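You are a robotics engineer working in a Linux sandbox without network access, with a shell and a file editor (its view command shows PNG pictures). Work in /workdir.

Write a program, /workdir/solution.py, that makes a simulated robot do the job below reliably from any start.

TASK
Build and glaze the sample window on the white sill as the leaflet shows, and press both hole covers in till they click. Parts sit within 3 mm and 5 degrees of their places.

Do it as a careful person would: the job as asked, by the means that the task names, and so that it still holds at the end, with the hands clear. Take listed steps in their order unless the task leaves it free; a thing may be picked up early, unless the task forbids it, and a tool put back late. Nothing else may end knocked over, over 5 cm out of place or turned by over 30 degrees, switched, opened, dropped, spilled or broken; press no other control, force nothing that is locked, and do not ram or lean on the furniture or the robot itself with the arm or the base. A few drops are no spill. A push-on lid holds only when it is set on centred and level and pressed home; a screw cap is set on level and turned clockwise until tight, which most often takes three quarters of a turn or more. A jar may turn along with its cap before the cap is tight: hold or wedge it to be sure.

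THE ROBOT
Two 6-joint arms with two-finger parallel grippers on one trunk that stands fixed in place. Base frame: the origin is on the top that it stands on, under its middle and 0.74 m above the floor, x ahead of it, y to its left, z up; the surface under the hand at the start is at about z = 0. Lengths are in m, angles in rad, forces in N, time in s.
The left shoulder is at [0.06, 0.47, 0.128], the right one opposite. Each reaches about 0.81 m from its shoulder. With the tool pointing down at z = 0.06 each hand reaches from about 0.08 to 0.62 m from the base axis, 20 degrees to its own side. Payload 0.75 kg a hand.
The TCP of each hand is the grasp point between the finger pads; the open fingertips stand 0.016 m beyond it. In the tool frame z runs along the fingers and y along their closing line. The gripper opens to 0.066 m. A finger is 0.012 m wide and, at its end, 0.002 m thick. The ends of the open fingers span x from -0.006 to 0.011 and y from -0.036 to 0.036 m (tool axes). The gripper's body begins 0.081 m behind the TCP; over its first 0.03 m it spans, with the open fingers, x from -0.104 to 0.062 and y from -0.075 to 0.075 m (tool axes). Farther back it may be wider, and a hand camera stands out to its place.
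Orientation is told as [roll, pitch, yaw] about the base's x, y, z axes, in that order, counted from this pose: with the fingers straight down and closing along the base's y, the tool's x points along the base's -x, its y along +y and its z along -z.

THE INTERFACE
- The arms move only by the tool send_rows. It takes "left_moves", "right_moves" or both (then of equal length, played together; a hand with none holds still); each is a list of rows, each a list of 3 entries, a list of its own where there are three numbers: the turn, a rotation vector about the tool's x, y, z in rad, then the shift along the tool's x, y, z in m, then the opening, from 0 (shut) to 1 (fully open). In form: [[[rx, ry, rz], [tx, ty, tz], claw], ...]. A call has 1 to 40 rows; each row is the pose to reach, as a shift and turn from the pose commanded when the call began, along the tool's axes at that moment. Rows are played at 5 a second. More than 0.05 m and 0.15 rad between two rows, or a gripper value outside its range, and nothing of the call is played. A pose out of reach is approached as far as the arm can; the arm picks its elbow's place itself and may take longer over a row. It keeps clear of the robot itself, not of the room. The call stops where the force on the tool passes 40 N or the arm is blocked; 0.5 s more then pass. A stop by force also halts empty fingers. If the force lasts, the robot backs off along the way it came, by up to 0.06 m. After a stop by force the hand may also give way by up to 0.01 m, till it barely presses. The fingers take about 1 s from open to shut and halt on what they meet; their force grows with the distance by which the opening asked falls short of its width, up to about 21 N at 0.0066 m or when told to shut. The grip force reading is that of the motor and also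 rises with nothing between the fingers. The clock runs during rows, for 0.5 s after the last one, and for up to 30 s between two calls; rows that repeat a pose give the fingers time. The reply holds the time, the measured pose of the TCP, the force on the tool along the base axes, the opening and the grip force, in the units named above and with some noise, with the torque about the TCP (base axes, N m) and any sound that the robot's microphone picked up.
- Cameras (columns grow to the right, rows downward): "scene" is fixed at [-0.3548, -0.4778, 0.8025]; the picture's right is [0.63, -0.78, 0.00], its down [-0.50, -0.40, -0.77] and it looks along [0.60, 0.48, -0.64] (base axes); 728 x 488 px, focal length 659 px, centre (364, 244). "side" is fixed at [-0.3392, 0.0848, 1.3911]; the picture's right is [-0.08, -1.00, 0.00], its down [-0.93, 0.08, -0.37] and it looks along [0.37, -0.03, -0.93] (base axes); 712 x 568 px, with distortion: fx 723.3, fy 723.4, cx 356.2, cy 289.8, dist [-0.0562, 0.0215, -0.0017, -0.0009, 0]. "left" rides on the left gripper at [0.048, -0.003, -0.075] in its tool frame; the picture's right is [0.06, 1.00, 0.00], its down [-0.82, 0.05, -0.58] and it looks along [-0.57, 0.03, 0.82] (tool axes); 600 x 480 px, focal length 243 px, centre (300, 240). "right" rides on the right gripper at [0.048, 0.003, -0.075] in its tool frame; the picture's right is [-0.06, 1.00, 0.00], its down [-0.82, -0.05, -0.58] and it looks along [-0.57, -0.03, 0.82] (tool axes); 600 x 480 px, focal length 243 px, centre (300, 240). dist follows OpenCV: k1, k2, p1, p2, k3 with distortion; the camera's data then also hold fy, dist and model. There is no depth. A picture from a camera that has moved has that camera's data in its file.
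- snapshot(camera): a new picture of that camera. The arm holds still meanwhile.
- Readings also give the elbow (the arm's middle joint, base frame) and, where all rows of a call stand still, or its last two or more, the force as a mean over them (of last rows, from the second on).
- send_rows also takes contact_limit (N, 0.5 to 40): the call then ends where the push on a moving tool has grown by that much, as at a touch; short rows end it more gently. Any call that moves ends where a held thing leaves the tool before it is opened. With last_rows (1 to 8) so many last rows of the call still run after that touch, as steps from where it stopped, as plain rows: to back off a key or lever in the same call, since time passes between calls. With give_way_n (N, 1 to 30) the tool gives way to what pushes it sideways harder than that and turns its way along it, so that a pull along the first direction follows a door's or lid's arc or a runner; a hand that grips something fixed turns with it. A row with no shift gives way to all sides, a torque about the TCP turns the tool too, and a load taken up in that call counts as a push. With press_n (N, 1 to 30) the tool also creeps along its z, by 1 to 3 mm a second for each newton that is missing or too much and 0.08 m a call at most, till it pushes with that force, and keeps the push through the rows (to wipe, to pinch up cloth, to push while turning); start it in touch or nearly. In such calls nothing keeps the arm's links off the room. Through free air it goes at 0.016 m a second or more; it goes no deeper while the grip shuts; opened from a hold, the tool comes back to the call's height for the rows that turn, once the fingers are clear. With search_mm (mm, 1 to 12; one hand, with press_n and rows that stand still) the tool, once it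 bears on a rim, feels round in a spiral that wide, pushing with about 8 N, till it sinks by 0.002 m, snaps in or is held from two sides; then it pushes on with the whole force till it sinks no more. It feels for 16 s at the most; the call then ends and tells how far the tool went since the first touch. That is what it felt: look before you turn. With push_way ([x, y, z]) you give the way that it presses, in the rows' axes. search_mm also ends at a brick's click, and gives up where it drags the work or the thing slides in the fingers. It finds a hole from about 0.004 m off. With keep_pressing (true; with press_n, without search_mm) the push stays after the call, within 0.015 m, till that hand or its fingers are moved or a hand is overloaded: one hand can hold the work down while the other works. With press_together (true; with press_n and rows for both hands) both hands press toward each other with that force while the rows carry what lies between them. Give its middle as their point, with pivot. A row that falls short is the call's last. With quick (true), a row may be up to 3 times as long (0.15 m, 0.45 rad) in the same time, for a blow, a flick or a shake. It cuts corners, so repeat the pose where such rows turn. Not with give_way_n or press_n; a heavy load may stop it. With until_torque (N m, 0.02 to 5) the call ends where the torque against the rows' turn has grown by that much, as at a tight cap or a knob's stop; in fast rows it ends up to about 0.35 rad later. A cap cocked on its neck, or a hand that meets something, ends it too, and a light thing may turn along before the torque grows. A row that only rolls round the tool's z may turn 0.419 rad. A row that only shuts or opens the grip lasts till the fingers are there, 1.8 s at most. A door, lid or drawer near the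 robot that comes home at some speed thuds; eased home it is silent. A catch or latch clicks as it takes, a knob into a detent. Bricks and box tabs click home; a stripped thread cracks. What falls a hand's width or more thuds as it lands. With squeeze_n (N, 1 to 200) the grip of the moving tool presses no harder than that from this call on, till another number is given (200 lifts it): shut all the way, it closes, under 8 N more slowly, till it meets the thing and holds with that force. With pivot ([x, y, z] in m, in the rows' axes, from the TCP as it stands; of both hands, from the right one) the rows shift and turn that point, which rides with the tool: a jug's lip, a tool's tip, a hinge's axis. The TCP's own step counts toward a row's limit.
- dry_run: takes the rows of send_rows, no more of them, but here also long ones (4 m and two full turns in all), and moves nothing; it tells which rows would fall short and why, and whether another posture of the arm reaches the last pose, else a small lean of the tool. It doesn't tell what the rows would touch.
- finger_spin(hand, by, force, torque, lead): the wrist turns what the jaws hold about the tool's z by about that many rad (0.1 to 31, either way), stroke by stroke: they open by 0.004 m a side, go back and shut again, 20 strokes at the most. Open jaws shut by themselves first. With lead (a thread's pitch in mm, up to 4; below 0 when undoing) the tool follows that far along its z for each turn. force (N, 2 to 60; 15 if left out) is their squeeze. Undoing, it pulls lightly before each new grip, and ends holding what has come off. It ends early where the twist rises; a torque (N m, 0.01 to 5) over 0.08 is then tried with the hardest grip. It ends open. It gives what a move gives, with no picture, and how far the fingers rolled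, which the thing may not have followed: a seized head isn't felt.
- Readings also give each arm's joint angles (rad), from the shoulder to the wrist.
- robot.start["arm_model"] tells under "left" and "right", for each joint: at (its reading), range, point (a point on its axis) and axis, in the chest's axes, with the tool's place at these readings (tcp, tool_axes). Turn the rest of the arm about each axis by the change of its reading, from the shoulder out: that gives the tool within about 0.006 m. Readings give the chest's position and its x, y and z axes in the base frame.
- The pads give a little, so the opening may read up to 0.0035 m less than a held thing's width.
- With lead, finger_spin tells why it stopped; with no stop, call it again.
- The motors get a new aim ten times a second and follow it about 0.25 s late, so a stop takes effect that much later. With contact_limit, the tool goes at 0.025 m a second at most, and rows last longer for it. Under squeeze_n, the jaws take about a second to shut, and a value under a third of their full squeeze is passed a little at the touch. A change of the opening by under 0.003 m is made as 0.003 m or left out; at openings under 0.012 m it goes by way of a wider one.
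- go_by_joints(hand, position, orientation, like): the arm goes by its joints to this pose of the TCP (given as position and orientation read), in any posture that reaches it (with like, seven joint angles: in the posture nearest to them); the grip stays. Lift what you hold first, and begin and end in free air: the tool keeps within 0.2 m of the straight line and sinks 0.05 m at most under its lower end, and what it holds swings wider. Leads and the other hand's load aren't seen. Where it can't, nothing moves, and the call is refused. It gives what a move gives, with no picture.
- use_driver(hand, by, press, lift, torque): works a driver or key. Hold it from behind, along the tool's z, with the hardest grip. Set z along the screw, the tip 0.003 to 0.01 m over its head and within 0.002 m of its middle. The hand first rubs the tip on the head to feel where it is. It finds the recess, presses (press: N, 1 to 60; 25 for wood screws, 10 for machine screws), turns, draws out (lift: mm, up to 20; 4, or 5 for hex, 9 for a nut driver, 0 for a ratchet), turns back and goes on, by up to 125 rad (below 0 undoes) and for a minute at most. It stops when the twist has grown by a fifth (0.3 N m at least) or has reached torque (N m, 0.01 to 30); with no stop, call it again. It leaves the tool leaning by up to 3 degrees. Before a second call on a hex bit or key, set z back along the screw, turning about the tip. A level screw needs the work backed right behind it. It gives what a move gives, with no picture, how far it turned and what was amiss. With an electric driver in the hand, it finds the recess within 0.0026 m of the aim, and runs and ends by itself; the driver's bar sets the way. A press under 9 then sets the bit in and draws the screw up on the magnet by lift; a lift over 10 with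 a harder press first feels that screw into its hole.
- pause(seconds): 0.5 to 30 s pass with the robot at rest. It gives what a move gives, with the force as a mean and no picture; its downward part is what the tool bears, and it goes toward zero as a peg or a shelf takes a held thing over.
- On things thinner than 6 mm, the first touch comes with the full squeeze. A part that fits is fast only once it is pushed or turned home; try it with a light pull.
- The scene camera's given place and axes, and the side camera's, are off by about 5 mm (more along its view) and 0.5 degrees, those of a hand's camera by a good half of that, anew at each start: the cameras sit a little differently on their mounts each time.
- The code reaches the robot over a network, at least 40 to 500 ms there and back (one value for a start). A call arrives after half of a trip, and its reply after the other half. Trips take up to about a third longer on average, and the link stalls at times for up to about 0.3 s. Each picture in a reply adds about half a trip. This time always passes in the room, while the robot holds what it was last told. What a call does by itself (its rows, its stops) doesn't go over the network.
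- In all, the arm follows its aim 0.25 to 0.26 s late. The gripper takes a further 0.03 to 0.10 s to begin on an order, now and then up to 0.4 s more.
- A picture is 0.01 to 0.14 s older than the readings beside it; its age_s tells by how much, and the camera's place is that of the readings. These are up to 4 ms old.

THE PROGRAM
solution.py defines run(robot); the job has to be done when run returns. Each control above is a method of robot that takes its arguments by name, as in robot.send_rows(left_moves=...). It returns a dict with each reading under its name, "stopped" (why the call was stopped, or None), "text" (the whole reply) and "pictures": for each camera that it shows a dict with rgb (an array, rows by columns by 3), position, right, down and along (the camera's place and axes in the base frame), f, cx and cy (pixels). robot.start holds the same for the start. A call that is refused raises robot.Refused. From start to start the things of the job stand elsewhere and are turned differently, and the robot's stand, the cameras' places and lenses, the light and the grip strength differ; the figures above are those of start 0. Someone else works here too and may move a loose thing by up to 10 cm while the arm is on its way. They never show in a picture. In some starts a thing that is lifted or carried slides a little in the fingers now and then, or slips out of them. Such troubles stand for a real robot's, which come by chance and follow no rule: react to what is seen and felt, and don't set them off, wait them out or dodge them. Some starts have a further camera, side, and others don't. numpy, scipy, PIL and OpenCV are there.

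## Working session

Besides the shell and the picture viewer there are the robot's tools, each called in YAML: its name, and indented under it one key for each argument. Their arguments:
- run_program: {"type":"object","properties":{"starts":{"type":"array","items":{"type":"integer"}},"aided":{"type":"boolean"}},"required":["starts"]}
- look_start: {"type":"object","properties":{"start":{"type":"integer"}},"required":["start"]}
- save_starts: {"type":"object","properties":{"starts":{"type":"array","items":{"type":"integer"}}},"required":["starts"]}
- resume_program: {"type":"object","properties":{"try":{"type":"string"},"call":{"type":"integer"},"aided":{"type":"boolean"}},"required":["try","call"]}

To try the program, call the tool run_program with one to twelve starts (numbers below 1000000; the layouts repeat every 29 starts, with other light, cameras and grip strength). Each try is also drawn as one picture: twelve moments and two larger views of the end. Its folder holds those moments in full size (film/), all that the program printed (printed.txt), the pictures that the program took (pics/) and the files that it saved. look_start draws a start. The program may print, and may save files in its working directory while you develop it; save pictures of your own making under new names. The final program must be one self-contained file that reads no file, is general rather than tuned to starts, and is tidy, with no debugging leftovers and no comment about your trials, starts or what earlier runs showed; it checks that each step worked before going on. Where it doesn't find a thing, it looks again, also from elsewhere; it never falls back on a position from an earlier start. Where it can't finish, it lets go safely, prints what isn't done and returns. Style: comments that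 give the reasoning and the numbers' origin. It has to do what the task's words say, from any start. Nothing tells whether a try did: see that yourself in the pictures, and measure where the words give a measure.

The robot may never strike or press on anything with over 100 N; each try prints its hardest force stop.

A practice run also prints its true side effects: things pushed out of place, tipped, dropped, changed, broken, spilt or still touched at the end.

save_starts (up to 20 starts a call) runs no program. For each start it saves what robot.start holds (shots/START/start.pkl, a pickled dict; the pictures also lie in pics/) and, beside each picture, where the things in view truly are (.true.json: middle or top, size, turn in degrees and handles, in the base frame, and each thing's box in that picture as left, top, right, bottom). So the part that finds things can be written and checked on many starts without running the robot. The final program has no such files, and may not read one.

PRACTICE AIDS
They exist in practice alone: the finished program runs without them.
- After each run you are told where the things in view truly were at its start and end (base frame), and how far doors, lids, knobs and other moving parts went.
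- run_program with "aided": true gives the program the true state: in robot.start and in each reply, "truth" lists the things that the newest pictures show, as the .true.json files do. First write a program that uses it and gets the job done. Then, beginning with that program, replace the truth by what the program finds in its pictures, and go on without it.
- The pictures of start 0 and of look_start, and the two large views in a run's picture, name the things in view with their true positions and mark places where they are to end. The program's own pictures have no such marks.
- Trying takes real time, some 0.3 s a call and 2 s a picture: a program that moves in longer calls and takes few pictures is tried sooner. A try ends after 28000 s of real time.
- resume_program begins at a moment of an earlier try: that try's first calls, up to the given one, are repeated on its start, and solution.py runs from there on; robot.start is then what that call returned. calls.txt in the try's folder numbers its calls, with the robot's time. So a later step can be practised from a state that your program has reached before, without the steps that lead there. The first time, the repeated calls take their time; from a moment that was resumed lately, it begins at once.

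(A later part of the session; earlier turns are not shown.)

```bash
cd /workdir; cat src/50_room* src/60_calib*
```

```text
# ---------------------------------------------------------------------------
# What stands where, and how the hands get past it
# ---------------------------------------------------------------------------

# Boxes round the hand in the tool frame, from its outline as the other hand's camera sees it.
# For a finger, y counts outward from its pad.
FINGER_BOXES = np.array([box(-3, 9.5, 0, 2.5, 12, 16.5), box(-6, 11, 0, 4.5, 6, 12), box(-9, 13, 0, 8, 0, 6),
                         box(-13, 15, 0, 13, -12, 0), box(-19, 19, 1, 19, -25, -12),
                         box(-29, 28, 3, 27, -73, -25)]) * MM
# The fingers' slide, the lump on its back, the camera and the wrist, each with 3 mm to spare.
BODY_BOXES = np.array([box(-33, 28, 0, 78, -108, -73), box(-110, -33, 0, 26, -142, -92),
                       box(28, 65, 0, 13, -97, -70), box(-45, 42, 0, 45, -230, -108)]) * MM
TRAVEL_FLOOR = 0.125        # over the tallest loose part, which someone may have moved unseen
SIGHT = np.array([-0.21, 0, 0.978])     # from the camera, the middle of what the fingers leave free


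def hand_boxes(gap):
    """The half of the hand at y > 0; the other half mirrors it."""
    return np.vstack([FINGER_BOXES + np.array([0, gap / 2, 0])[:, None], BODY_BOXES])


def box_corners(boxes):
    return np.array([corner for b in boxes for corner in itertools.product(*b)])


def box_distance(points, boxes):
    """For stacks of points (.. x n x 3): the least distance to the boxes, below 0 inside."""
    least = np.full(points.shape[:-2], np.inf)
    if points.shape[-2]:
        for bounds in boxes:
            out = np.abs(points - bounds.mean(1)) - (bounds[:, 1] - bounds[:, 0]) / 2
            least = np.minimum(least, (norm(np.maximum(out, 0)) + np.minimum(out.max(-1), 0)).min(-1))
    return least


def near_points(points, centres, radius):
    """Those points that lie within the box round the centres, widened by radius."""
    centres = centres.reshape(-1, 3)
    return points[((points > centres.min(0) - radius) & (points < centres.max(0) + radius)).all(1)]


def hand_clearance(tools, gap, points):
    """For a stack of tool poses: how far the hand is from the points."""
    out = np.empty(len(tools))
    for first in range(0, len(tools), 8):
        some = tools[first:first + 8]
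        local = apply(inverse(some), near_points(points, apply(some, [-0.015, 0, -0.11]), 0.17))
        local[..., 1] = np.abs(local[..., 1])
        out[first:first + 8] = box_distance(local, hand_boxes(gap))
    return out


def hand_corners(tools, gap):
    corners = box_corners(hand_boxes(gap))
    return apply(tools, np.vstack([corners, corners * [1, -1, 1]]))


def hand_height(tools, gap):
    return hand_corners(tools, gap)[..., 2].min(-1)


def part_clearance(shape, poses, points):
    """For a stack of a part's poses: how far it is from the points."""
    points = near_points(points, apply(poses, shape.corners), 0.04)
    return box_distance(apply(inverse(poses), points), shape.bulk)


class Thing:
    """A shape at a pose (None while it is not known)."""

    def __init__(self, shape, pose=None, fixed=False):
        self.shape, self.pose, self.fixed = shape, pose, fixed
        self.in_hand = None     # its pose in the tool's frame, while it is held
        self.grasp = None       # the planned tool pose in its own frame
        self.last_seen = None   # where to look for it, once it is lost
        self.failed = []        # the arms and tool poses with which taking it went wrong

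    def middle(self):
        return apply(self.pose, self.shape.middle)

    def lose(self):
        if self.pose is not None:
            self.last_seen, self.pose = self.middle(), None


class Room:
    def __init__(self, robot):
        self.link = Link(robot)
        self.arms = [Arm(self.link, 'left'), Arm(self.link, 'right')]
        self.things = [Thing(STAND, np.eye(4), fixed=True)]

    def other(self, arm):
        return self.arms[arm is self.arms[0]]

    def blockers(self, *but):
        return [(t.shape, t.pose) for t in self.things
                if t.pose is not None and t.in_hand is None and t not in but]

    def obstacles(self, *but):
        return np.vstack([apply(pose, shape.skin) for shape, pose in self.blockers(*but)])

    def is_free(self, shape, pose):
        """Whether a part could be there without sticking in something known."""
        return part_clearance(shape, pose[None], self.obstacles())[0] > -4 * MM and not any(
            other is shape and norm(apply(at, shape.middle) - apply(pose, shape.middle)) < 0.012
            for other, at in self.blockers())

    def hand(self, arm):
        """A hand as something that blocks the view."""
        half = hand_boxes(arm.gap)
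        boxes = np.vstack([half, np.sort(half * np.array([1, -1, 1])[:, None])]) / MM
        return Shape('hand', [], boxes, [], boxes, spacing=1), arm.pose()

    def arm_points(self, arm):
        """Points on an arm's hand, on what it holds and on its forearm."""
        elbow, _, tool = arm_frames(arm.shoulder, arm.joints())
        half = np.vstack([box_skin(b, 0.025) for b in hand_boxes(arm.gap)])
        forearm = box_skin(np.array(box(-40, 40, -40, 40, -40, 300)) * MM, 0.03)
        points = [apply(tool, half), apply(tool, half * [1, -1, 1]),
                  apply(elbow @ turn(1, arm.joints()[2]), forearm)]
        if arm.holding:
            points.append(apply(tool @ arm.holding.in_hand, arm.holding.shape.skin))
        return np.vstack(points)

    def lowest(self, arm, tools):
        """The height of the lowest corner of the hand and of what it holds."""
        height = hand_height(tools, arm.opening)
        if arm.holding:
            held = apply(tools @ arm.holding.in_hand, arm.holding.shape.corners)
            height = np.minimum(height, held[..., 2].min(-1))
        return height

    def from_walls(self, elbows, tools):
        """Walls stand behind the table and to its right, well beyond the outermost thing on it."""
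        places = np.array([pose[:2, 3] for _, pose in self.blockers()])
        back, right = max(0.72, places[:, 0].max() + 0.13), min(-0.61, places[:, 1].min() - 0.13)
        # The upper arm's top swings out backward when the hand is drawn in.
        corners = np.concatenate([hand_corners(tools, FULL_GAP), apply(elbows, [[-0.065, 0, 0]])], -2)
        return np.minimum(back - corners[..., 0].max(-1), corners[..., 1].min(-1) - right)

    def clearance(self, arm, joints, points, gap=None):
        """For a stack of joint angles: the least room round the hand, its load and the forearm.
        With a gap, for the bare hand opened that far, and leaving the table aside."""
        elbows, wrists, tools = arm_frames(arm.shoulder, joints)
        if gap is None:
            room = np.minimum(hand_clearance(tools, max(arm.gap, arm.opening), points), self.lowest(arm, tools))
        else:
            room = hand_clearance(tools, gap, points)
        room = np.minimum(room, self.from_walls(elbows, tools))
        tall = points[points[:, 2] > min(wrists[:, 2, 3].min(), elbows[:, 2, 3].min()) - 0.07][::3]
        tall = tall[norm(tall[:, :2] - arm.shoulder[:2]) > 0.21]     # not the arm's own foot
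        forearm = np.array([box(-35, 35, -35, 35, -300, 0)]) * MM
        room = np.minimum(room, box_distance(apply(inverse(wrists), tall), forearm))
        if arm.holding and gap is None:
            room = np.minimum(room, part_clearance(arm.holding.shape, tools @ arm.holding.in_hand, points))
        return room

    def rise(self, arm, q, floor):
        """Joints that take the hand straight up till nothing of it is under floor; where the
        arm is too short for that, it draws in toward its shoulder."""
        tool, path = forward(arm.shoulder, q), [q]
        climb_by = floor - self.lowest(arm, tool)
        for up in np.linspace(0, climb_by, int(max(climb_by, 0) / 0.025 + 1.9))[1:]:
            wrist = apply(shift(z=up) @ tool, [0, 0, -HAND_LENGTH]) - arm.shoulder
            spare = np.sqrt(max(0.588 ** 2 - wrist[2] ** 2, 0.01)) / norm(wrist[:2])
            q = arm.solve(shift(*(wrist[:2] * min(spare - 1, 0)), up) @ tool)
            if not np.isnan(q).any():
                path.append(np.clip(q, JOINT_LOW, JOINT_HIGH))
        return path

    def routes(self, arm, start, goal):
        """Ways from start to goal, the shorter ones first."""
        ends = forward(arm.shoulder, np.array([start, goal]))
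        if norm(ends[0, :2, 3] - ends[1, :2, 3]) < 0.09 or self.lowest(arm, ends).min() > TRAVEL_FLOOR:
            yield [start, goal]
        for drawn_in in (False, True):
            for floor in TRAVEL_FLOOR + np.array([0.005, 0.04, 0.075, 0.11, 0.16]):
                up, down = self.rise(arm, start, floor), self.rise(arm, goal, floor)[::-1]
                if not drawn_in:
                    yield up + down
                    continue
                # Shoulder and elbow of a posture 0.35 m out and high over everything.
                for share in (0.5, 0.0, 1.0):
                    a, b = up[-1].copy(), down[0].copy()
                    a[1:5] = b[1:5] = [-0.15, 1.35, 0, 1.94]
                    if share != 0.5:
                        a[5] = b[5] = a[5] * share + b[5] * (1 - share)
                    yield up + [a, b] + down

    def route(self, arm, goal):
        """The first route that keeps a wide margin, else a narrow one. The margin shrinks
        toward ends that are tight themselves."""
        points = np.vstack([self.obstacles(), self.arm_points(self.other(arm))])
        start, narrow = arm.joints(), None
        tight = self.clearance(arm, np.array([start, goal]), points)
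        for vias in self.routes(arm, start, goal):
            path = np.vstack([np.linspace(a, b, int(np.abs(b - a).max() / 0.04) + 2)
                              for a, b in zip(vias, vias[1:])])
            gone = np.r_[0, np.cumsum(np.abs(np.diff(path, axis=0)).max(1))] * 0.4
            near_ends = np.minimum(tight[0] + 0.1 * gone, tight[1] + 0.1 * (gone[-1] - gone)) - 0.003
            room = self.clearance(arm, path, points)
            if (room >= np.minimum(near_ends, 0.018)).all():
                return vias[1:]
            if narrow is None and (room >= np.minimum(near_ends - 0.002, 0.006)).all():
                narrow = vias[1:]
        return narrow

    def travel(self, arm, goal):
        """Take the hand to these joint angles."""
        route = self.route(arm, goal)
        if route is None:
            raise Trouble(f'no free way for the {arm.side} hand')
        path = np.array([arm.joints(), *route])
        stopped = arm.follow(route)
        if stopped and re.search('force|blocked', stopped):
            # The way it came is the only one known to be free.
            fine = np.vstack([np.linspace(a, b, int(np.abs(b - a).max() / 0.03) + 2) for a, b in zip(path, path[1:])])
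            at = norm(fine - arm.joints()).argmin()
            arm.follow(fine[max(at - 8, 0):at + 1][::-1])
        if stopped and (stopped != 'out of reach' or np.abs(arm.joints() - goal).max() > 0.05):
            raise Trouble(stopped)

    def park(self, arm):
        """Out of the other arm's way, high over its own side of the table."""
        side = np.sign(arm.shoulder[1])
        goal = arm.solve(shift(0.34, side * 0.45, 0.29) @ TOOL_DOWN)
        if np.abs(arm.joints() - goal)[:3].max() > 0.1:
            self.travel(arm, goal)

    def viewpoints(self, arm, target, distance, attitudes, cost, blockers, points):
        """Joint angles from which the camera sees target, with the tool in one of the
        attitudes, the cheapest first. points are what the arm has to keep off."""
        tools = attitudes.copy()
        tools[:, :3, 3] = target - tools[:, :3, :3] @ (arm.mount[:3, 3] + distance * SIGHT)
        joints = arm.solve(tools)
        cost = cost + 2 * np.maximum(0.7 - joints[:, 2], 0) + 0.05 * np.abs(joints - arm.joints()).sum(1)
        for i in sorted(np.flatnonzero(in_range(joints)), key=lambda k: cost[k]):
            eye = apply(tools[i], arm.mount[:3, 3])
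            if (not blocked(target[None], eye, blockers)[0]
                    and self.clearance(arm, joints[i:i + 1], points)[0] > 0.022):
                yield joints[i]

    def go_to_any(self, arm, goals):
        """Tells whether the hand got to one of the first few of these joint angles."""
        for q in itertools.islice(goals, 4):
            if self.route(arm, q) is not None:
                self.travel(arm, q)
                return True
        return False

    def look_at(self, arm, target, distance, floor=0.0, yaw=None, pitch=0.0, but=()):
        """A picture of target from above, or None if the hand can't get there. The hand leans
        away from its shoulder as far as it must to reach."""
        target = np.asarray(target, float)
        out = (target - arm.shoulder)[:2] / norm((target - arm.shoulder)[:2])
        yaws, leans = grid(np.arange(-180, 180, 15) * DEG, np.arange(0, 61, 10) * DEG)
        attitudes = (from_twist(np.outer(leans, [0, 0, 0, out[1], -out[0], 0]))
                     @ turn(2, yaws) @ turn(1, pitch) @ TOOL_DOWN)
        cost = 1.5 * leans + (0 if yaw is None else np.abs((yaws - yaw + np.pi) % (2 * np.pi) - np.pi))
        points = np.vstack([self.obstacles(), self.arm_points(self.other(arm))])
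        goals = self.viewpoints(arm, target, distance, attitudes, cost, self.blockers(*but), points)
        high = (q for q in goals if self.lowest(arm, forward(arm.shoulder, q)) > floor)
        return arm.look() if self.go_to_any(arm, high) else None

    def watch(self, worker, target, heading, stroke):
        """Put the other hand's camera where it sees target from the side, as nearly along heading
        as it can, and clear of the worker, which is to go down by stroke."""
        arm = self.other(worker)
        aside, leans, rolls = grid(np.arange(-60, 61, 15) * DEG, np.array([40, 55, 70]) * DEG,
                                   np.arange(0, 360, 30) * DEG)
        attitudes = turn(2, heading + aside) @ turn(1, -leans) @ turn(2, rolls) @ TOOL_DOWN
        cost = 1.5 * aside ** 2 + 0.5 * (70 * DEG - leans) + 0.3 * np.abs(np.sin(rolls))
        busy = self.arm_points(worker)
        points = np.vstack([self.obstacles(), busy, busy - [0, 0, stroke / 2], busy - [0, 0, stroke]])
        return any(self.go_to_any(arm, self.viewpoints(arm, target, distance, attitudes, cost,
                                                       [self.hand(worker)], points))
                   for distance in (0.22, 0.28))


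# ---------------------------------------------------------------------------
# Calibration: the clamped sill is the gauge for both arms
# ---------------------------------------------------------------------------

# How far the true joints may be off the read ones (rad): 2 to 6 degrees at the tool in all.
OFFSET_SIGMA = np.array([0.015, 0.012, 0.015, 0.035, 0.035, 0.05])
# What no calibration explains: the play of the joints, seen 0.12 m before the camera.
PLAY_SIGMA = np.array([0.3 * MM] * 3 + [0.002] * 3)


def flat_search(views, shape, xs, ys, yaws, spread):
    """The pose on the table that fits the colours best, and its mean score."""
    backs = [inverse(view.pose) for view in views]

    def score(tries):
        poses = flat_pose(*tries.T)
        return sum(colour_score(view, shape, back @ poses) for view, back in zip(views, backs)) / len(views)

    tries = np.stack(grid(xs, ys, yaws), 1)
    scores = np.concatenate([score(part) for part in np.array_split(tries, len(tries) // 2000 + 1)])
    best, merit = climb(score, tries[scores.argmax()], spread, rounds=5, count=150)
    return flat_pose(*best), merit


def twist_carrier(pose):
    """Takes a twist about pose into the frame in which pose is given."""
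    out = np.zeros((6, 6))
    out[:3, :3] = out[3:, 3:] = pose[:3, :3]
    out[:3, 3:] = np.cross(pose[:3, 3], pose[:3, :3].T).T
    return out


class Calibration:
    """Finds the sill's pose, each arm's joint offsets and each camera's mount together."""

    def __init__(self, arms, jig):
        self.arms, self.jig = arms, jig
        self.first_guess = jig.pose
        self.fingers = {}           # side: the mount as the fingers show it
        self.sightings = []         # arm, read joints, the sill's pose in the camera, weights

    def see_fingers(self, view):
        fit, side = fit_mount(view, MOUNTS[view.arm.side]), view.arm.side
        if side not in self.fingers or fit.support > self.fingers[side].support + 0.02:
            self.fingers[side] = fit
            view.arm.mount = fit.pose
            view.mask_fingers()

    def see_sill(self, view, blockers=()):
        """Add a picture of the sill; tells whether it could be used."""
        arm, jig = view.arm, self.jig.pose
        known = sum(sighting[0] is arm for sighting in self.sightings)
        camera = view.pose
        if known < 3:
            # The arm may still be degrees off: bring the colours to fit first.
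            keep = ~hidden(JIG.marks, apply(inverse(jig), camera[:3, 3]), JIG.solids)

            def cameras(tries):
                return (shift(*tries[:, 6:].T) @ forward(arm.shoulder, view.joints + arm.offsets + tries[:, :6])
                        @ arm.mount)

            best, _ = climb(lambda tries: colour_score(view, JIG, inverse(cameras(tries)) @ jig, keep),
                            np.zeros(9), np.r_[OFFSET_SIGMA, 0.01, 0.01, 0.002], rounds=12, count=400)
            camera = cameras(best[None])[0]
        fits = [fit_edges(JIG, jig, [(view, camera)], jig, [0.01] * 3 + [0.05] * 3, reaches, blockers)
                for reaches in ((12, 9, 7, 5, 3, 2, 2), (6, 5, 4, 3, 2, 2))]
        fit = max(fits, key=lambda f: f.found)
        if fit.support < 0.45 or fit.found < 100:
            return False
        carrier = twist_carrier(inverse(jig) @ camera @ shift(z=0.12))
        spread = 4 * np.linalg.inv(fit.information + np.eye(6)) + carrier @ np.diag(PLAY_SIGMA ** 2) @ carrier.T
        self.sightings.append((arm, view.joints, inverse(camera) @ fit.pose,
                               np.linalg.inv(np.linalg.cholesky(spread))))
        self.solve()
        return True

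    def misses(self, x):
        """The weighted misses of all sightings (a row each) and of what was known before."""
        jig = self.first_guess @ shift(*x[:3]) @ turn(2, x[3])
        before = [x[:4] / [0.02, 0.02, 0.0005, 0.05]]
        rows = []
        for arm, (offsets, twist) in zip(self.arms, x[4:].reshape(2, 2, 6)):
            fingers = self.fingers[arm.side]
            before += [offsets / OFFSET_SIGMA, twist @ np.linalg.cholesky(fingers.information)]
            own = [sighting[1:] for sighting in self.sightings if sighting[0] is arm]
            if own:
                joints, seen, weights = map(np.array, zip(*own))
                cameras = forward(arm.shoulder, joints + offsets) @ fingers.pose @ from_twist(twist)
                rows.append(np.einsum('nij,nj->ni', weights, to_twist(inverse(jig) @ cameras @ seen)))
        return np.vstack(rows), np.concatenate(before)

    def solve(self):
        x, trust = np.zeros(28), 1.0
        for step in range(6):
            def flat(at):
                rows, before = self.misses(at)
                return np.r_[(rows * trust).ravel(), before]

            here = flat(x)
            jacobian = np.array([(flat(x + 1e-6 * e) - here) / 1e-6 for e in np.eye(len(x))]).T
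            x = x - np.linalg.lstsq(jacobian, here, rcond=None)[0]
            if step:    # a sighting that is far off the rest was a false fit
                trust = 1 / np.sqrt(1 + (norm(self.misses(x)[0])[:, None] / 5) ** 4)
        self.jig.pose = self.first_guess @ shift(*x[:3]) @ turn(2, x[3])
        for arm, (offsets, twist) in zip(self.arms, x[4:].reshape(2, 2, 6)):
            arm.offsets, arm.mount = offsets, self.fingers[arm.side].pose @ from_twist(twist)
        self.worst = norm(self.misses(x)[0])
```

```bash
cd /workdir; cat src/65_find* src/70_survey*
```

```text
# ---------------------------------------------------------------------------
# Finding loose parts in several pictures at once
# ---------------------------------------------------------------------------

def resting(shape, axis=0, angle=0):
    """The shape tipped by angle (degrees) and set on the table, its middle over the origin."""
    pose = turn(axis, angle * DEG) @ shift(*-shape.middle)
    outline = np.vstack(shape.bodies) if shape.bodies else shape.corners
    return shift(z=-apply(pose, outline)[:, 2].min()) @ pose


# How each part can come to rest, upright first. A cover on its side leans on its stem.
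RESTS = {shape: [resting(shape)] + [resting(shape, *tip) for tip in tips] for shape, tips in {
    SPIGOT: [(0, 90), (1, 90)],
    BLOCK: [(0, 90), (1, 90), (0, 180)],
    STILE: [(0, 90), (0, -90), (1, 90), (1, -90), (0, 180)],
    MULLION: [(0, 90), (1, 90), (0, 180)],
    RAIL: [(0, 90), (0, 180)],
    COVER: [(0, 180), (0, 90), (0, 57)],
    RACK: [], TRAY: []}.items()}
QUARTERS = {SPIGOT: 2, BLOCK: 2, MULLION: 2, RAIL: 1, COVER: 1, RACK: 2, TRAY: 1}   # upright turns that differ
CLEAR_FIT, FAINT_FIT = 0.56, 0.42   # a true fit finds 0.55 to 0.9 of its edges, a false one about 0.35
FOOT_RADIUS = 0.115


def resting_fit(shape, pose, sights, slack, reaches, blockers):
    """Fit a part that rests on something level: it may shift by slack, and turn about the upright."""
    frame = shift(*apply(pose, shape.middle))
    return fit_edges(shape, pose, sights, frame, [slack, slack, MM, 0.005, 0.005, 0.1], reaches, blockers)


def turned_fit(shape, pose, sights, blockers):
    """The best fit of the part's quarter turns, which its colours can't tell apart. If none is
    clear, places round about and the turns between are tried too."""
    def best(at, turns, steps):
        middle = shift(*apply(at, shape.middle))
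        starts = [flat_pose(0, 0, yaw_of(at)) @ shift(*step) @ flat_pose(0, 0, -yaw_of(at))
                  @ middle @ turn(2, angle) @ inverse(middle) @ at for angle in turns for step in steps]
        return max((resting_fit(shape, start, sights, 4 * MM, (7, 5, 3, 2, 2), blockers) for start in starts),
                   key=lambda fit: fit.gain)

    quarters = np.arange(QUARTERS.get(shape, 4) if pose[2, 2] > 0.9 else 4) * np.pi / 2
    around = max(0.005, 0.12 * norm(shape.high - shape.middle)) * np.vstack([np.eye(2), -np.eye(2)])
    fit = best(pose, quarters, [(0, 0)])
    if 0.15 < fit.support < 0.65:
        fit = max(fit, best(pose, np.r_[quarters - 0.5, quarters + 0.5], [(0, 0)]), best(pose, quarters, around),
                  key=lambda f: f.gain)
    for _ in range(3 if fit.support > 0.25 else 0):
        moved = best(fit.pose, [0], around)
        if moved.gain < fit.gain + 0.03 * fit.found:
            break
        fit = moved
    return fit


class Finder:
    """Colours tell where a part may be; its edges then tell whether it is, and how it is turned."""

    def __init__(self, room, views):
        self.room, self.views = room, views
        self.backs = [inverse(view.pose) for view in views]
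        self.unexplained = [view.free.astype(np.uint8) for view in views]
        for shape, pose in room.blockers():
            self.explain(shape, pose)
        # Whatever rests on the table hides it, 8 mm up, from every side.
        xs, ys = np.arange(-0.12, 0.72, 0.005), np.arange(-0.72, 0.72, 0.005)
        cells = np.stack(grid(xs, ys, [0.008]), 1)
        table = self.score(cells[:, None], TABLE).reshape(len(xs), len(ys))
        # The outermost lines of cells that show mostly something else lie beyond the table's edges.
        lines = [table.sum(axis) >= 0 for axis in (1, 0)]
        lines = [line & (np.abs(table).sum(axis) > 3) for line, axis in zip(lines, (1, 0))]
        inside = np.outer(*[(np.cumsum(line) > 1) & (np.cumsum(line[::-1])[::-1] > 1) for line in lines])
        self.cells = cells[(inside & (table < -0.15)).ravel(), :2]

    def explain(self, shape, pose):
        """Take a known thing's pixels out of the search."""
        for bounds in shape.bulk:
            points = apply(pose, box_skin(bounds, 0.04))
            for view, back, mask in zip(self.views, self.backs, self.unexplained):
                seen = apply(back, points)
                if seen[:, 2].max() > 0.02:
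                    outline = cv2.convexHull(view.project(seen[seen[:, 2] > 0.02]).round().astype(np.int32))
                    cv2.fillConvexPoly(mask, outline, 0)
                    cv2.polylines(mask, [outline], True, 0, 3)

    def score(self, marks, colours):
        """For sets of marks (sets x marks x 3): from 1 if many pictures show them in their colours,
        over 0 if none shows them, to -1. Beyond 0.6 m a part is too few pixels to tell."""
        votes, voters = 0.0, 0.7
        for view, back, mask in zip(self.views, self.backs, self.unexplained):
            points = apply(back, marks.reshape(-1, 3)).reshape(marks.shape)
            rows, columns, seen = view.pixels(points)
            seen = seen * mask[rows, columns] * (points[..., 2] < 0.6)
            votes = votes + (seen * (view.classes[colours, rows, columns] / 127.5 - 1)).mean(-1)
            voters = voters + seen.mean(-1)
        return votes / voters

    def candidates(self, shape, rest, count):
        """Up to count (x, y, yaw) whose colours fit, the best first and apart from one another."""
        marks = apply(rest, shape.marks)
        radius = norm(marks[:, :2]).max()
        taken = self.room.obstacles()
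        cells = self.cells[cKDTree(taken[taken[:, 2] < 0.03, :2]).query(self.cells)[0] > 0.009]
        for arm in self.room.arms:
            cells = cells[norm(cells - arm.shoulder[:2]) > FOOT_RADIUS]
        if radius > 0.04:
            cells = cells[(np.round(cells / 0.005) % 2 == 0).all(1)]

        def score(tries):
            return self.score(apply(flat_pose(*tries.T), marks), shape.colours)

        yaws = np.linspace(0, np.pi, int(np.clip(radius / 0.005, 2, 30)), endpoint=False)
        tries = np.c_[np.repeat(cells, len(yaws), 0), np.tile(yaws, len(cells))]
        scores = np.concatenate([score(part) for part in np.array_split(tries, len(tries) // 1000 + 1)])
        for _ in range(4 * count):
            if count == 0 or not (scores > -0.1).any():
                return
            best = tries[scores.argmax()]
            scores[norm(tries[:, :2] - best[:2]) < np.clip(radius, 0.018, 0.04)] = -1
            # Parts found since the first scoring may have explained this candidate away.
            best, merit = climb(score, best, [0.003, 0.003, yaws[1] / 2], rounds=4, count=60)
            if merit > 0.1:
                count -= 1
                yield best

    def sights(self, point):
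        """The nearest few pictures that show point clear of known things."""
        sights = []
        for view, back, mask in zip(self.views, self.backs, self.unexplained):
            seen = apply(back, point + 0.008 * np.vstack([np.eye(3), -np.eye(3)]))
            rows, columns, shown = view.pixels(seen)
            share = (shown * (1 + mask[rows, columns])).mean() / 2
            if share > 0.45:
                sights.append((norm(seen[0]) / share, view))
        return [(view, view.pose) for _, view in sorted(sights, key=lambda sight: sight[0])[:4]]

    def find(self, things, upright=True):
        """Give these things, which look alike, their poses as far as the pictures show them.
        A clear fit of an upright part is taken at once; others only if no better one turns up."""
        shapes = list(dict.fromkeys(thing.shape for thing in things))
        kinds = [(shapes, 0)] + [([s], rest) for s in shapes for rest in range(1, len(RESTS[s])) if not upright]
        taken, faint = [], []

        def gain(thing, fits):
            return fits[thing.shape].gain if thing.shape in fits else -1e3

        def accept(fits):
            shape = max(fits, key=lambda s: fits[s].gain)
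            if len(taken) == len(things) or fits[shape].merit < FAINT_FIT:
                return
            if self.room.is_free(shape, fits[shape].pose):
                taken.append(fits)
                self.explain(shape, fits[shape].pose)
                # From one side the mullion looks like a stile, so the best share-out decides.
                order = max(itertools.permutations(things), key=lambda order: sum(map(gain, order, taken)))
                for thing, own in itertools.zip_longest(order, taken):
                    thing.pose = own[thing.shape].pose if own and thing.shape in own else None

        for alike, rest in kinds:
            for place in self.candidates(alike[0], RESTS[alike[0]][rest], 2 * len(things) + 4 * upright):
                sights = self.sights(apply(flat_pose(*place) @ RESTS[alike[0]][rest], alike[0].middle))
                fits = {shape: turned_fit(shape, flat_pose(*place) @ RESTS[shape][rest], sights, self.room.blockers())
                        for shape in alike}
                if upright and max(fit.merit for fit in fits.values()) > CLEAR_FIT:
                    accept(fits)
                else:
                    faint.append(fits)
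                if len(taken) == len(things):
                    return
        for fits in sorted(faint, key=lambda some: -max(fit.gain for fit in some.values())):
            accept(fits)

    def find_panes(self, panes, rack):
        """A pane stands in one of the rack's slots. The green one hardly shows against the table,
        so the colours only tell which slot holds the blue one."""
        slots = rack.pose @ shift(np.array([-1, 1]) * RACK_SLOT_X * MM, 0, RACK_FLOOR * MM) @ turn(2, np.pi / 2)
        blue = self.score(apply(slots, BLUE_PANE.marks), BLUE).argmax()
        for pane in panes:
            slot = slots[blue if pane.shape is BLUE_PANE else 1 - blue]
            sights = self.sights(apply(slot, [0, 0, 0.08]))
            fit = best_fit(fit_edges(pane.shape, slot @ shift(along * MM), sights, slot,
                                     [6 * MM, 2 * MM, MM, 0.02, 0.005, 0.02], (5, 4, 3, 2, 2), [(RACK, rack.pose)])
                           for along in (0, -8, 8, -16, 16))
            if fit.merit > 0.38:
                pane.pose = fit.pose
        for pane in panes:
            if pane.pose is not None:
                self.explain(pane.shape, pane.pose)


# ---------------------------------------------------------------------------
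# Finding the things
# ---------------------------------------------------------------------------

class Survey:
    """Calibrates the arms and finds everything on the table."""

    def __init__(self, room):
        self.room = room
        self.views = []
        self.jig, self.leaflet = Thing(JIG, fixed=True), Thing(LEAFLET, fixed=True)
        self.rack, self.tray = Thing(RACK, fixed=True), Thing(TRAY, fixed=True)
        self.parts = [Thing(place.shape) for place in window()]
        room.things += [self.jig, self.leaflet, self.rack, self.tray] + self.parts
        self.calibration = None

    def first_look(self):
        """The sill and the leaflet, roughly, from where the cameras are at the start."""
        room = self.room
        pictures = room.link.readings['pictures']
        hands = [View(pictures[arm.side], arm) for arm in room.arms]
        views = hands + [View(pictures[name]) for name in ('scene', 'side') if name in pictures]
        self.jig.pose, _ = flat_search(views, JIG, np.arange(0.16, 0.46, 0.008), np.arange(-0.25, 0.25, 0.012),
                                       np.arange(-3, 4) * 0.1, [0.005, 0.008, 0.05])
        self.calibration = Calibration(room.arms, self.jig)
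        for view in hands:
            self.calibration.see_fingers(view)
        self.find_leaflet(views)

    def find_leaflet(self, views):
        self.leaflet.pose, _ = flat_search(views, LEAFLET, np.arange(0.33, 0.65, 0.01), np.arange(-0.3, 0.3, 0.02),
                                           np.arange(-4, 5) * 0.08, [0.008, 0.015, 0.05])

    def refit_leaflet(self):
        """White parts in front of the leaflet make it seem nearer than it is; its outline doesn't."""
        first = self.leaflet.pose
        self.find_leaflet(self.views)
        sights = [(view, view.pose) for view in self.views]
        starts = [self.leaflet.pose, first] + [self.leaflet.pose @ shift(x) for x in np.arange(0.02, 0.11, 0.02)]
        fit = best_fit((fit_edges(LEAFLET, start, sights, start, [0.01, 0.01, MM, 0.003, 0.003, 0.05],
                                  (12, 9, 6, 4, 3, 2)) for start in starts), 0.65)
        if fit.merit > FAINT_FIT:
            self.leaflet.pose = fit.pose

    def calibrate(self, arm):
        side = np.sign(arm.shoulder[1])
        # Along the sill toward the arm, distance, yaw and pitch: the joints' offsets can only
        # be told apart from postures that differ in all of them.
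        for along, distance, yaw, pitch in ((0.10, 0.25, 0, 0), (0.14, 0.22, -90, 20), (0.02, 0.2, -75, -20),
                                            (0.12, 0.2, 20, -25), (0.17, 0.19, 90, 0), (0.08, 0.21, 150, 15)):
            target = apply(self.jig.pose, [0, side * along, SILL_TOP * MM])
            for further in (0, 0.03, 0.06):
                view = self.room.look_at(arm, target, distance + further, TRAVEL_FLOOR, yaw=side * yaw * DEG,
                                         pitch=pitch * DEG, but=[self.jig])
                if view:
                    self.views.append(view)
                    self.calibration.see_fingers(view)
                    self.calibration.see_sill(view)
                    break

    def sweep(self, arm, turned=0, distance=0.34):
        """Pictures from high up that cover the arm's half of the table from two directions."""
        side = np.sign(arm.shoulder[1])
        views = [self.room.look_at(arm, [x, side * y, 0], distance, TRAVEL_FLOOR, yaw=side * (yaw + turned) * DEG)
                 for x, y, yaw in ((0.1, 0.1, 120), (0.06, 0.27, 0), (0.25, 0.25, 0), (0.42, 0.15, -20),
                                   (0.52, 0.38, 0), (0.36, 0.55, 60), (0.38, 0.36, -90))]
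        return list(filter(None, views))

    def look_round(self, arm, point, turned):
        """Pictures of the table round point, from three sides."""
        views = [self.room.look_at(arm, [*point[:2], 0], 0.27, TRAVEL_FLOOR, yaw=(yaw + turned) * DEG,
                                   but=self.room.things) for yaw in (-120, 0, 120)]
        return list(filter(None, views))

    def missing(self, *shapes):
        return [part for part in self.parts if part.pose is None and (not shapes or part.shape in shapes)]

    def search(self, views, upright=True):
        """Look for the missing parts in these pictures, the large ones first: a small part's
        colours also fit inside a large one."""
        finder = Finder(self.room, views)
        if self.rack.pose is None:
            finder.find([self.rack])
        if self.missing(*PANES) and self.rack.pose is not None:
            finder.find_panes(self.missing(*PANES), self.rack)
        if self.tray.pose is None:
            finder.find([self.tray])
        for shapes in ([RAIL], [STILE, MULLION], [BLOCK], [SPIGOT], [COVER]):
            if self.missing(*shapes):
                finder.find(self.missing(*shapes), upright)

    def run(self):
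        self.first_look()
        for arm in self.room.arms:
            self.room.park(self.room.other(arm))
            self.calibrate(arm)
            self.views += self.sweep(arm)
        self.refit_leaflet()
        self.search(self.views)
        self.views = []

    def find_missing(self):
        """Look again for what was not found, was moved or has fallen: round where it was last
        seen, then there with the other hand, then over the whole table from new directions."""
        room, views = self.room, []
        for effort in range(4):
            if not self.missing():
                return
            spots = [part.last_seen for part in self.missing() if part.last_seen is not None]
            if effort < 2 and spots:
                arm = sorted(room.arms, key=lambda a: norm((a.shoulder - spots[0])[:2]))[effort]
                room.park(room.other(arm))
                views += self.look_round(arm, spots[0], 60 * effort)
            elif effort >= 2:
                for arm in room.arms:
                    room.park(room.other(arm))
                    views += self.sweep(arm, turned=(90, -60)[effort - 2], distance=0.3)
            if views:
                self.search(views, upright=not spots)
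        if self.missing():
            raise Hopeless(f'the {self.missing()[0].shape.name} is nowhere to be seen')
```

```bash
cd /workdir; cat src/80_plan* src/85_places*
```

```text
# ---------------------------------------------------------------------------
# Choosing how to carry a part
# ---------------------------------------------------------------------------

PAD = np.array([3.5, 0, 10]) * MM       # the middle of the pads' contact, in the tool frame
BACK_OFF = 0.045        # a grasp is begun and ended this far back along the fingers
SPARE = 0.014           # how much wider than a part the fingers open
X, Y, Z = np.eye(3)
SLIDE = np.stack(grid((-33, 28), (-78, -39, 0, 39, 78), (-108, -73)), 1) * MM


class Grasps:
    """The ways to hold a shape: tool poses in its frame, with their widths and costs.

    A family is a closing line, the width along it, and places (mm) for the pads with a cost
    each. The hand may come from any side round the closing line, either way round."""

    def __init__(self, shape, *families):
        rows = []
        for line, width, places in families:
            first = np.cross(line, Z) if abs(line[2]) < 0.5 else X
            for angle, sign, (*place, cost) in itertools.product(np.arange(0, 360, 7.5) * DEG, (-1, 1), places):
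                ahead = np.cos(angle) * first + np.sin(angle) * np.cross(line, first)
                tool = np.eye(4)
                tool[:3, :3] = np.stack([np.cross(sign * line, ahead), sign * line, ahead], 1)
                tool[:3, 3] = np.array(place) * MM - tool[:3, :3] @ PAD
                rows.append((tool, width * MM, cost))
        tools, widths, costs = map(np.array, zip(*rows))
        local = apply(inverse(tools), shape.skin)
        local[..., 1] = np.abs(local[..., 1])
        keep = box_distance(local, BODY_BOXES) > 0.003
        self.tools, self.widths, self.costs = tools[keep], widths[keep], costs[keep]


def post_grasps(shape):
    """Across the flat sides; over the grooves' lips only if the post lies on a flat side."""
    middle, width = shape.middle[0] / MM, (shape.high[0] - shape.low[0]) / MM
    return Grasps(shape, (Y, 36, [(0, 0, 66, 0), (0, 0, 86, 1), (0, 0, 52, 1)]),
                  (X, width, [(middle, y, z, 2) for y in (-9, 9) for z in (52, 84)]))


GRASPS = {
    SPIGOT: Grasps(SPIGOT, (X, 16, [(0, y, z, 0.1 * abs(y)) for y in (-6, 0, 6) for z in (16, 30)]),
                   (Y, 28, [(x, 0, z, 0.25 * abs(x)) for x in (-4, 0, 4) for z in (16, 30)])),
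    BLOCK: Grasps(BLOCK, (X, 26, [(0, y, z, cost) for y in (-5.5, 5.5) for z, cost in ((13, 0), (6, 1))]),
                  (Y, 22, [(0, 0, 5, 2), (-7, 0, 10, 2), (7, 0, 10, 2), (0, 0, 12, 2)])),
    STILE: post_grasps(STILE), MULLION: post_grasps(MULLION),
    RAIL: Grasps(RAIL, (Y, 36, [(0, 0, 23.5, 0)]), (Z, 37, [(0, 0, 18.5, 3)])),
    COVER: Grasps(COVER, (X, 21, [(0, 0, 14, 0), (0, 0, 12, 0.5)]), (X, 12.2, [(0, 0, 3, 3)])),
}
for pane in PANES:
    GRASPS[pane] = Grasps(pane, (Y, 5.5, [(x, 0, z, 0.02 * abs(x) + cost) for x in (-14, 0, 14)
                                          for z, cost in ((62, 0), (84, 1))]))


def symmetries(shape):
    """The turns that leave a part the same, as far as they give the hand new ways to take it."""
    angles = {STILE: [0], COVER: range(0, 180, 15)}.get(shape, [0, 180])
    turns = turn(2, np.array(angles) * DEG)
    if shape is SPIGOT:
        turns = np.vstack([turns, shift(z=shape.high[2]) @ turn(0, np.pi) @ turns])
    return turns


class Stop:
    """Poses where a part could be taken or left, and what each grasp would cost there.

    rise is how far it has to go straight up to be free. costs[arm, pose, grasp] holds what
    reach and tilt tell at once; exact() adds the costly check against the things around."""

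    def __init__(self, room, thing, grasps, poses, rise, spare=SPARE, wanted=None, failed=()):
        self.room, self.grasps, self.poses, self.rise, self.spare = room, grasps, np.array(poses), rise, spare
        self.points = room.obstacles(thing)
        self.known = {}
        self.costs = np.full((2, len(self.poses), len(self.grasps.tools)), np.inf, np.float32)
        upright = self.poses[:, 2, :3] @ -self.grasps.tools[:, :3, 2].T
        for a, arm in enumerate(room.arms):
            i, k = np.nonzero((upright > np.cos(70 * DEG)) & (True if wanted is None else wanted[a]))
            tools = self.poses[i] @ self.grasps.tools[k]
            joints = arm.solve(self.way(tools))
            ok = in_range(joints).all(0)
            ok[ok] = hand_height(tools[ok], 0.03) > 1.5 * MM
            # The robot keeps the fingers' slide about 0.1 m off the arm's own upright axis.
            from_foot = norm(apply(tools, SLIDE)[..., :2] - arm.shoulder[:2]).min(-1)
            ok &= from_foot > 0.085
            # A nearly straight elbow and a joint near its stop both follow small steps poorly.
            tilt = np.arccos(np.minimum(upright[i, k], 1))
            cost = (tilt ** 2 + 3 * tilt ** 4 + 2 * np.maximum(0.85 - joints[..., 2].min(0), 0)
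                    + 2 * np.maximum(0.25 - np.minimum(joints - JOINT_LOW, JOINT_HIGH - joints).min((0, 2)), 0)
                    + ramp(from_foot, 0.115, 0.085))
            for tool in [tool for by, tool in failed if by is arm]:
                cost += 2 * ramp((tools[:, :3, :3] * tool[:3, :3]).sum((1, 2)), 2.7, 3)      # within 30 degrees
            self.costs[a, i[ok], k[ok]] = cost[ok]
        self.rough = self.costs.min(1)

    def way(self, tools):
        return np.array([tools, tools @ shift(z=-BACK_OFF), shift(z=self.rise) @ tools])

    def exact(self, a, i, k):
        if (a, i, k) not in self.known:
            arm, ends = self.room.arms[a], self.way(self.poses[i] @ self.grasps.tools[k])
            tools = np.vstack([ends, (ends[0] + ends[1:]) / 2])
            room = self.room.clearance(arm, arm.solve(tools), self.points, self.grasps.widths[k] + self.spare)
            crowding = ramp(room, 0.02, 0).sum() * 0.3
            free = room.min() > -0.5 * MM
            inward = arm.shoulder[:2] - ends[0, :2, 3]
            if free and norm(inward) < 0.21:
                # Near its own foot the robot has a say. The aim leads the hand by some millimetres.
                free = arm.allowed(shift(*(inward / norm(inward) * 3 * MM), -3 * MM) @ ends[0])
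            self.known[a, i, k] = self.costs[a, i, k] + crowding if free else np.inf
        return self.known[a, i, k]

    def best(self, a, k):
        """The pose that suits this arm and grasp best, and its exact cost."""
        index, cost = cheapest(self.costs[a, :, k], lambda i: self.exact(a, i, k), 12)
        return (self.poses[index[0]] if index else None), cost

    def usable(self, count, also=0.0):
        """For each arm and grasp, the exact cost at its best pose; only the count cheapest
        of each arm are worked out, and the others read infinite."""
        out = np.full(self.rough.shape, np.inf)
        for a, rough in enumerate(self.rough + self.grasps.costs + also):
            for k in np.argsort(rough)[:min(np.isfinite(rough).sum(), 12 * count)]:
                out[a, k] = self.best(a, k)[1] + self.grasps.costs[k]
                if np.isfinite(out[a]).sum() >= count:
                    break
        return out


def cheapest(rough, exact, patience):
    """The index with the least exact cost, trying them by their rough cost, which is never more."""
    best, least = None, np.inf
    for flat in np.argsort(rough, axis=None)[:patience]:
        index = np.unravel_index(flat, rough.shape)
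        if rough[index] >= least:
            break
        cost = exact(*index)
        if cost < least:
            best, least = index, cost
    return best, least


def free_poses(room, thing, rest):
    """Poses on the table with room all round, where both arms can get, and what their crowding costs."""
    spots = grid(np.arange(0.09, 0.5, 0.03), np.arange(-0.36, 0.361, 0.03), np.arange(0, 360, 30) * DEG)
    poses = flat_pose(*spots) @ rest
    outline = apply(poses, box_skin(np.stack([thing.shape.low, thing.shape.high], 1), 0.05))
    points = room.obstacles(thing)
    gaps = cKDTree(points[points[:, 2] < 0.2, :2]).query(outline[..., :2])[0].min(1)
    return poses[gaps > 0.02], 1.5 * ramp(gaps[gaps > 0.02], 0.07, 0.02)


def resting_place(room, arm):
    """Where the hand can set down what it holds, the way it holds it now; None if nowhere."""
    thing, a = arm.holding, room.arms.index(arm)
    grasp = types.SimpleNamespace(tools=inverse(thing.in_hand)[None], widths=[arm.gap])
    for rest in RESTS[thing.shape]:
        poses, crowded = free_poses(room, thing, rest)
        table = Stop(room, thing, grasp, poses, 0.015)
        extra = crowded + 3 * norm(poses[:, :2, 3] - arm.pose()[:2, 3])
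        best, _ = cheapest(table.costs[a, :, 0] + extra, lambda i: table.exact(a, i, 0) + extra[i], 80)
        if best:
            return poses[best[0]]
    return None


class Carry:
    """One arm takes the part, seen as standing at start, with grasp and leaves it at pose.
    place is set if that is its seat."""

    def __init__(self, planner, a, k, pose, cost, place=None):
        self.thing, self.arm = planner.thing, planner.room.arms[a]
        self.grasp, self.width = planner.grasps.tools[k], planner.grasps.widths[k]
        self.start, self.rise = planner.start.best(a, k)[0], planner.start.rise
        self.pose, self.cost, self.place = pose, cost, place


class Planner:
    """The next carry that brings a part nearer to its place."""

    def __init__(self, room, thing, place, seat):
        self.room, self.thing, self.place = room, thing, place
        self.grasps = GRASPS[thing.shape]
        rise = 0.035 if thing.shape in PANES else 0.015
        if norm(thing.middle() - apply(seat, thing.shape.middle)) < 0.03:
            rise = place.entry + 0.01       # it already sits in its place, but badly
        self.start = Stop(room, thing, self.grasps, thing.pose @ symmetries(thing.shape), rise, failed=thing.failed)
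        seats = seat @ symmetries(COVER) if thing.shape is COVER else [seat]
        self.goal = Stop(room, thing, self.grasps, seats, place.entry + 0.01, place.spare)

    def direct(self):
        start, goal, own = self.start, self.goal, self.grasps.costs
        best, cost = cheapest(start.rough + goal.rough + own,
                              lambda a, k: start.best(a, k)[1] + goal.best(a, k)[1] + own[k], 250)
        return best and Carry(self, *best, goal.best(*best)[0], cost, self.place)

    def by_the_table(self, rest, onward=True):
        """Set the part down on that rest; if onward, where the same or the other hand can then
        take it as its place needs."""
        poses, crowded = free_poses(self.room, self.thing, rest)
        tilts = np.arccos(np.clip(rest[2, :3] @ -self.grasps.tools[:, :3, 2].T, -1, 1))
        legs = [stop.usable(count, 3 * tilts ** 4) for stop, count in ((self.start, 14), (self.goal, 8))[:1 + onward]]
        table = Stop(self.room, self.thing, self.grasps, poses, 0.015, wanted=np.isfinite(legs).any(0))
        rough = [table.costs + leg[:, None] for leg in legs]

        def leg(n, i):
            return cheapest(rough[n][:, i], lambda a, k: table.exact(a, i, k) + legs[n][a, k], 6)

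        best, cost = cheapest(sum(costs.min((0, 2), initial=np.inf) for costs in rough) + crowded,
                              lambda i: sum(leg(n, i)[1] for n in range(len(legs))) + crowded[i], 80)
        # Each further carry takes time and may drop the part.
        return best and Carry(self, *leg(0, best[0])[0], poses[best[0]], cost + (1.5 if onward else 10))

    def choose(self):
        """None if there is no way."""
        shape, carries = self.thing.shape, [self.direct()]
        if shape not in PANES:      # a pane would not stay standing on the table
            if not carries[0] or carries[0].cost > 4:
                carries.append(self.by_the_table(RESTS[shape][0]))
            for rest in RESTS[shape]:
                if not any(carries) and rest[2, 2] > self.start.poses[:, 2, 2].max() + 0.3:
                    carries.append(self.by_the_table(rest, onward=False))
        return min(filter(None, carries), key=lambda carry: carry.cost, default=None)


# ---------------------------------------------------------------------------
# The window, as the leaflet shows it
# ---------------------------------------------------------------------------

class Place:
    """Where a part belongs, in the sill's frame (mm).

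    entry: how far over its seat it first meets what takes it. spare: how much wider than the
    part the fingers may open there."""

    def __init__(self, name, shape, y, z, yaw, entry, spare=12):
        self.name, self.shape, self.entry, self.spare = name, shape, entry * MM, spare * MM
        self.pose = shift(0, y * MM, z * MM) @ turn(2, yaw * DEG)
        self.watched = shape in (*PANES, RAIL)
        self.thing = None       # the part, once it is seated


def window():
    """The places in the leaflet's order. Left is the robot's left, toward +y."""
    posts = {'left': SOCKET_Y, 'middle': 0, 'right': -SOCKET_Y}
    block_z = SILL_TOP - RECESS_DEPTH
    rail_z = SILL_TOP + POST_HEIGHT - RAIL_SHOULDER
    places = [Place(f'{side} spigot', SPIGOT, y, SILL_TOP - SOCKET_DEPTH, 90, SOCKET_DEPTH)
              for side, y in posts.items()]
    places += [Place(f'setting block {n + 1}', BLOCK, y, block_z, 90, RECESS_DEPTH, spare=3.5)
               for n, y in enumerate(reversed(RECESS_Y))]
    places += [Place(f'{side} stile', STILE, posts[side], SILL_TOP, yaw, 46 - SOCKET_DEPTH)
               for side, yaw in (('left', -90), ('right', 90))]
    places.append(Place('mullion', MULLION, 0, SILL_TOP, 90, 46 - SOCKET_DEPTH))
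    pane_z = block_z + 7.7
    places += [Place(shape.name, shape, y / 2, pane_z, 90, SILL_TOP + POST_HEIGHT - pane_z)
               for shape, y in ((GREEN_PANE, SOCKET_Y), (BLUE_PANE, -SOCKET_Y))]
    places.append(Place('head rail', RAIL, 0, rail_z, 90, RAIL_SHOULDER))
    places += [Place(f'{side} hole cover', COVER, posts[side], rail_z + RAIL_TOP - COVER_STEM, 0, COVER_STEM)
               for side in ('left', 'right')]
    return places
```

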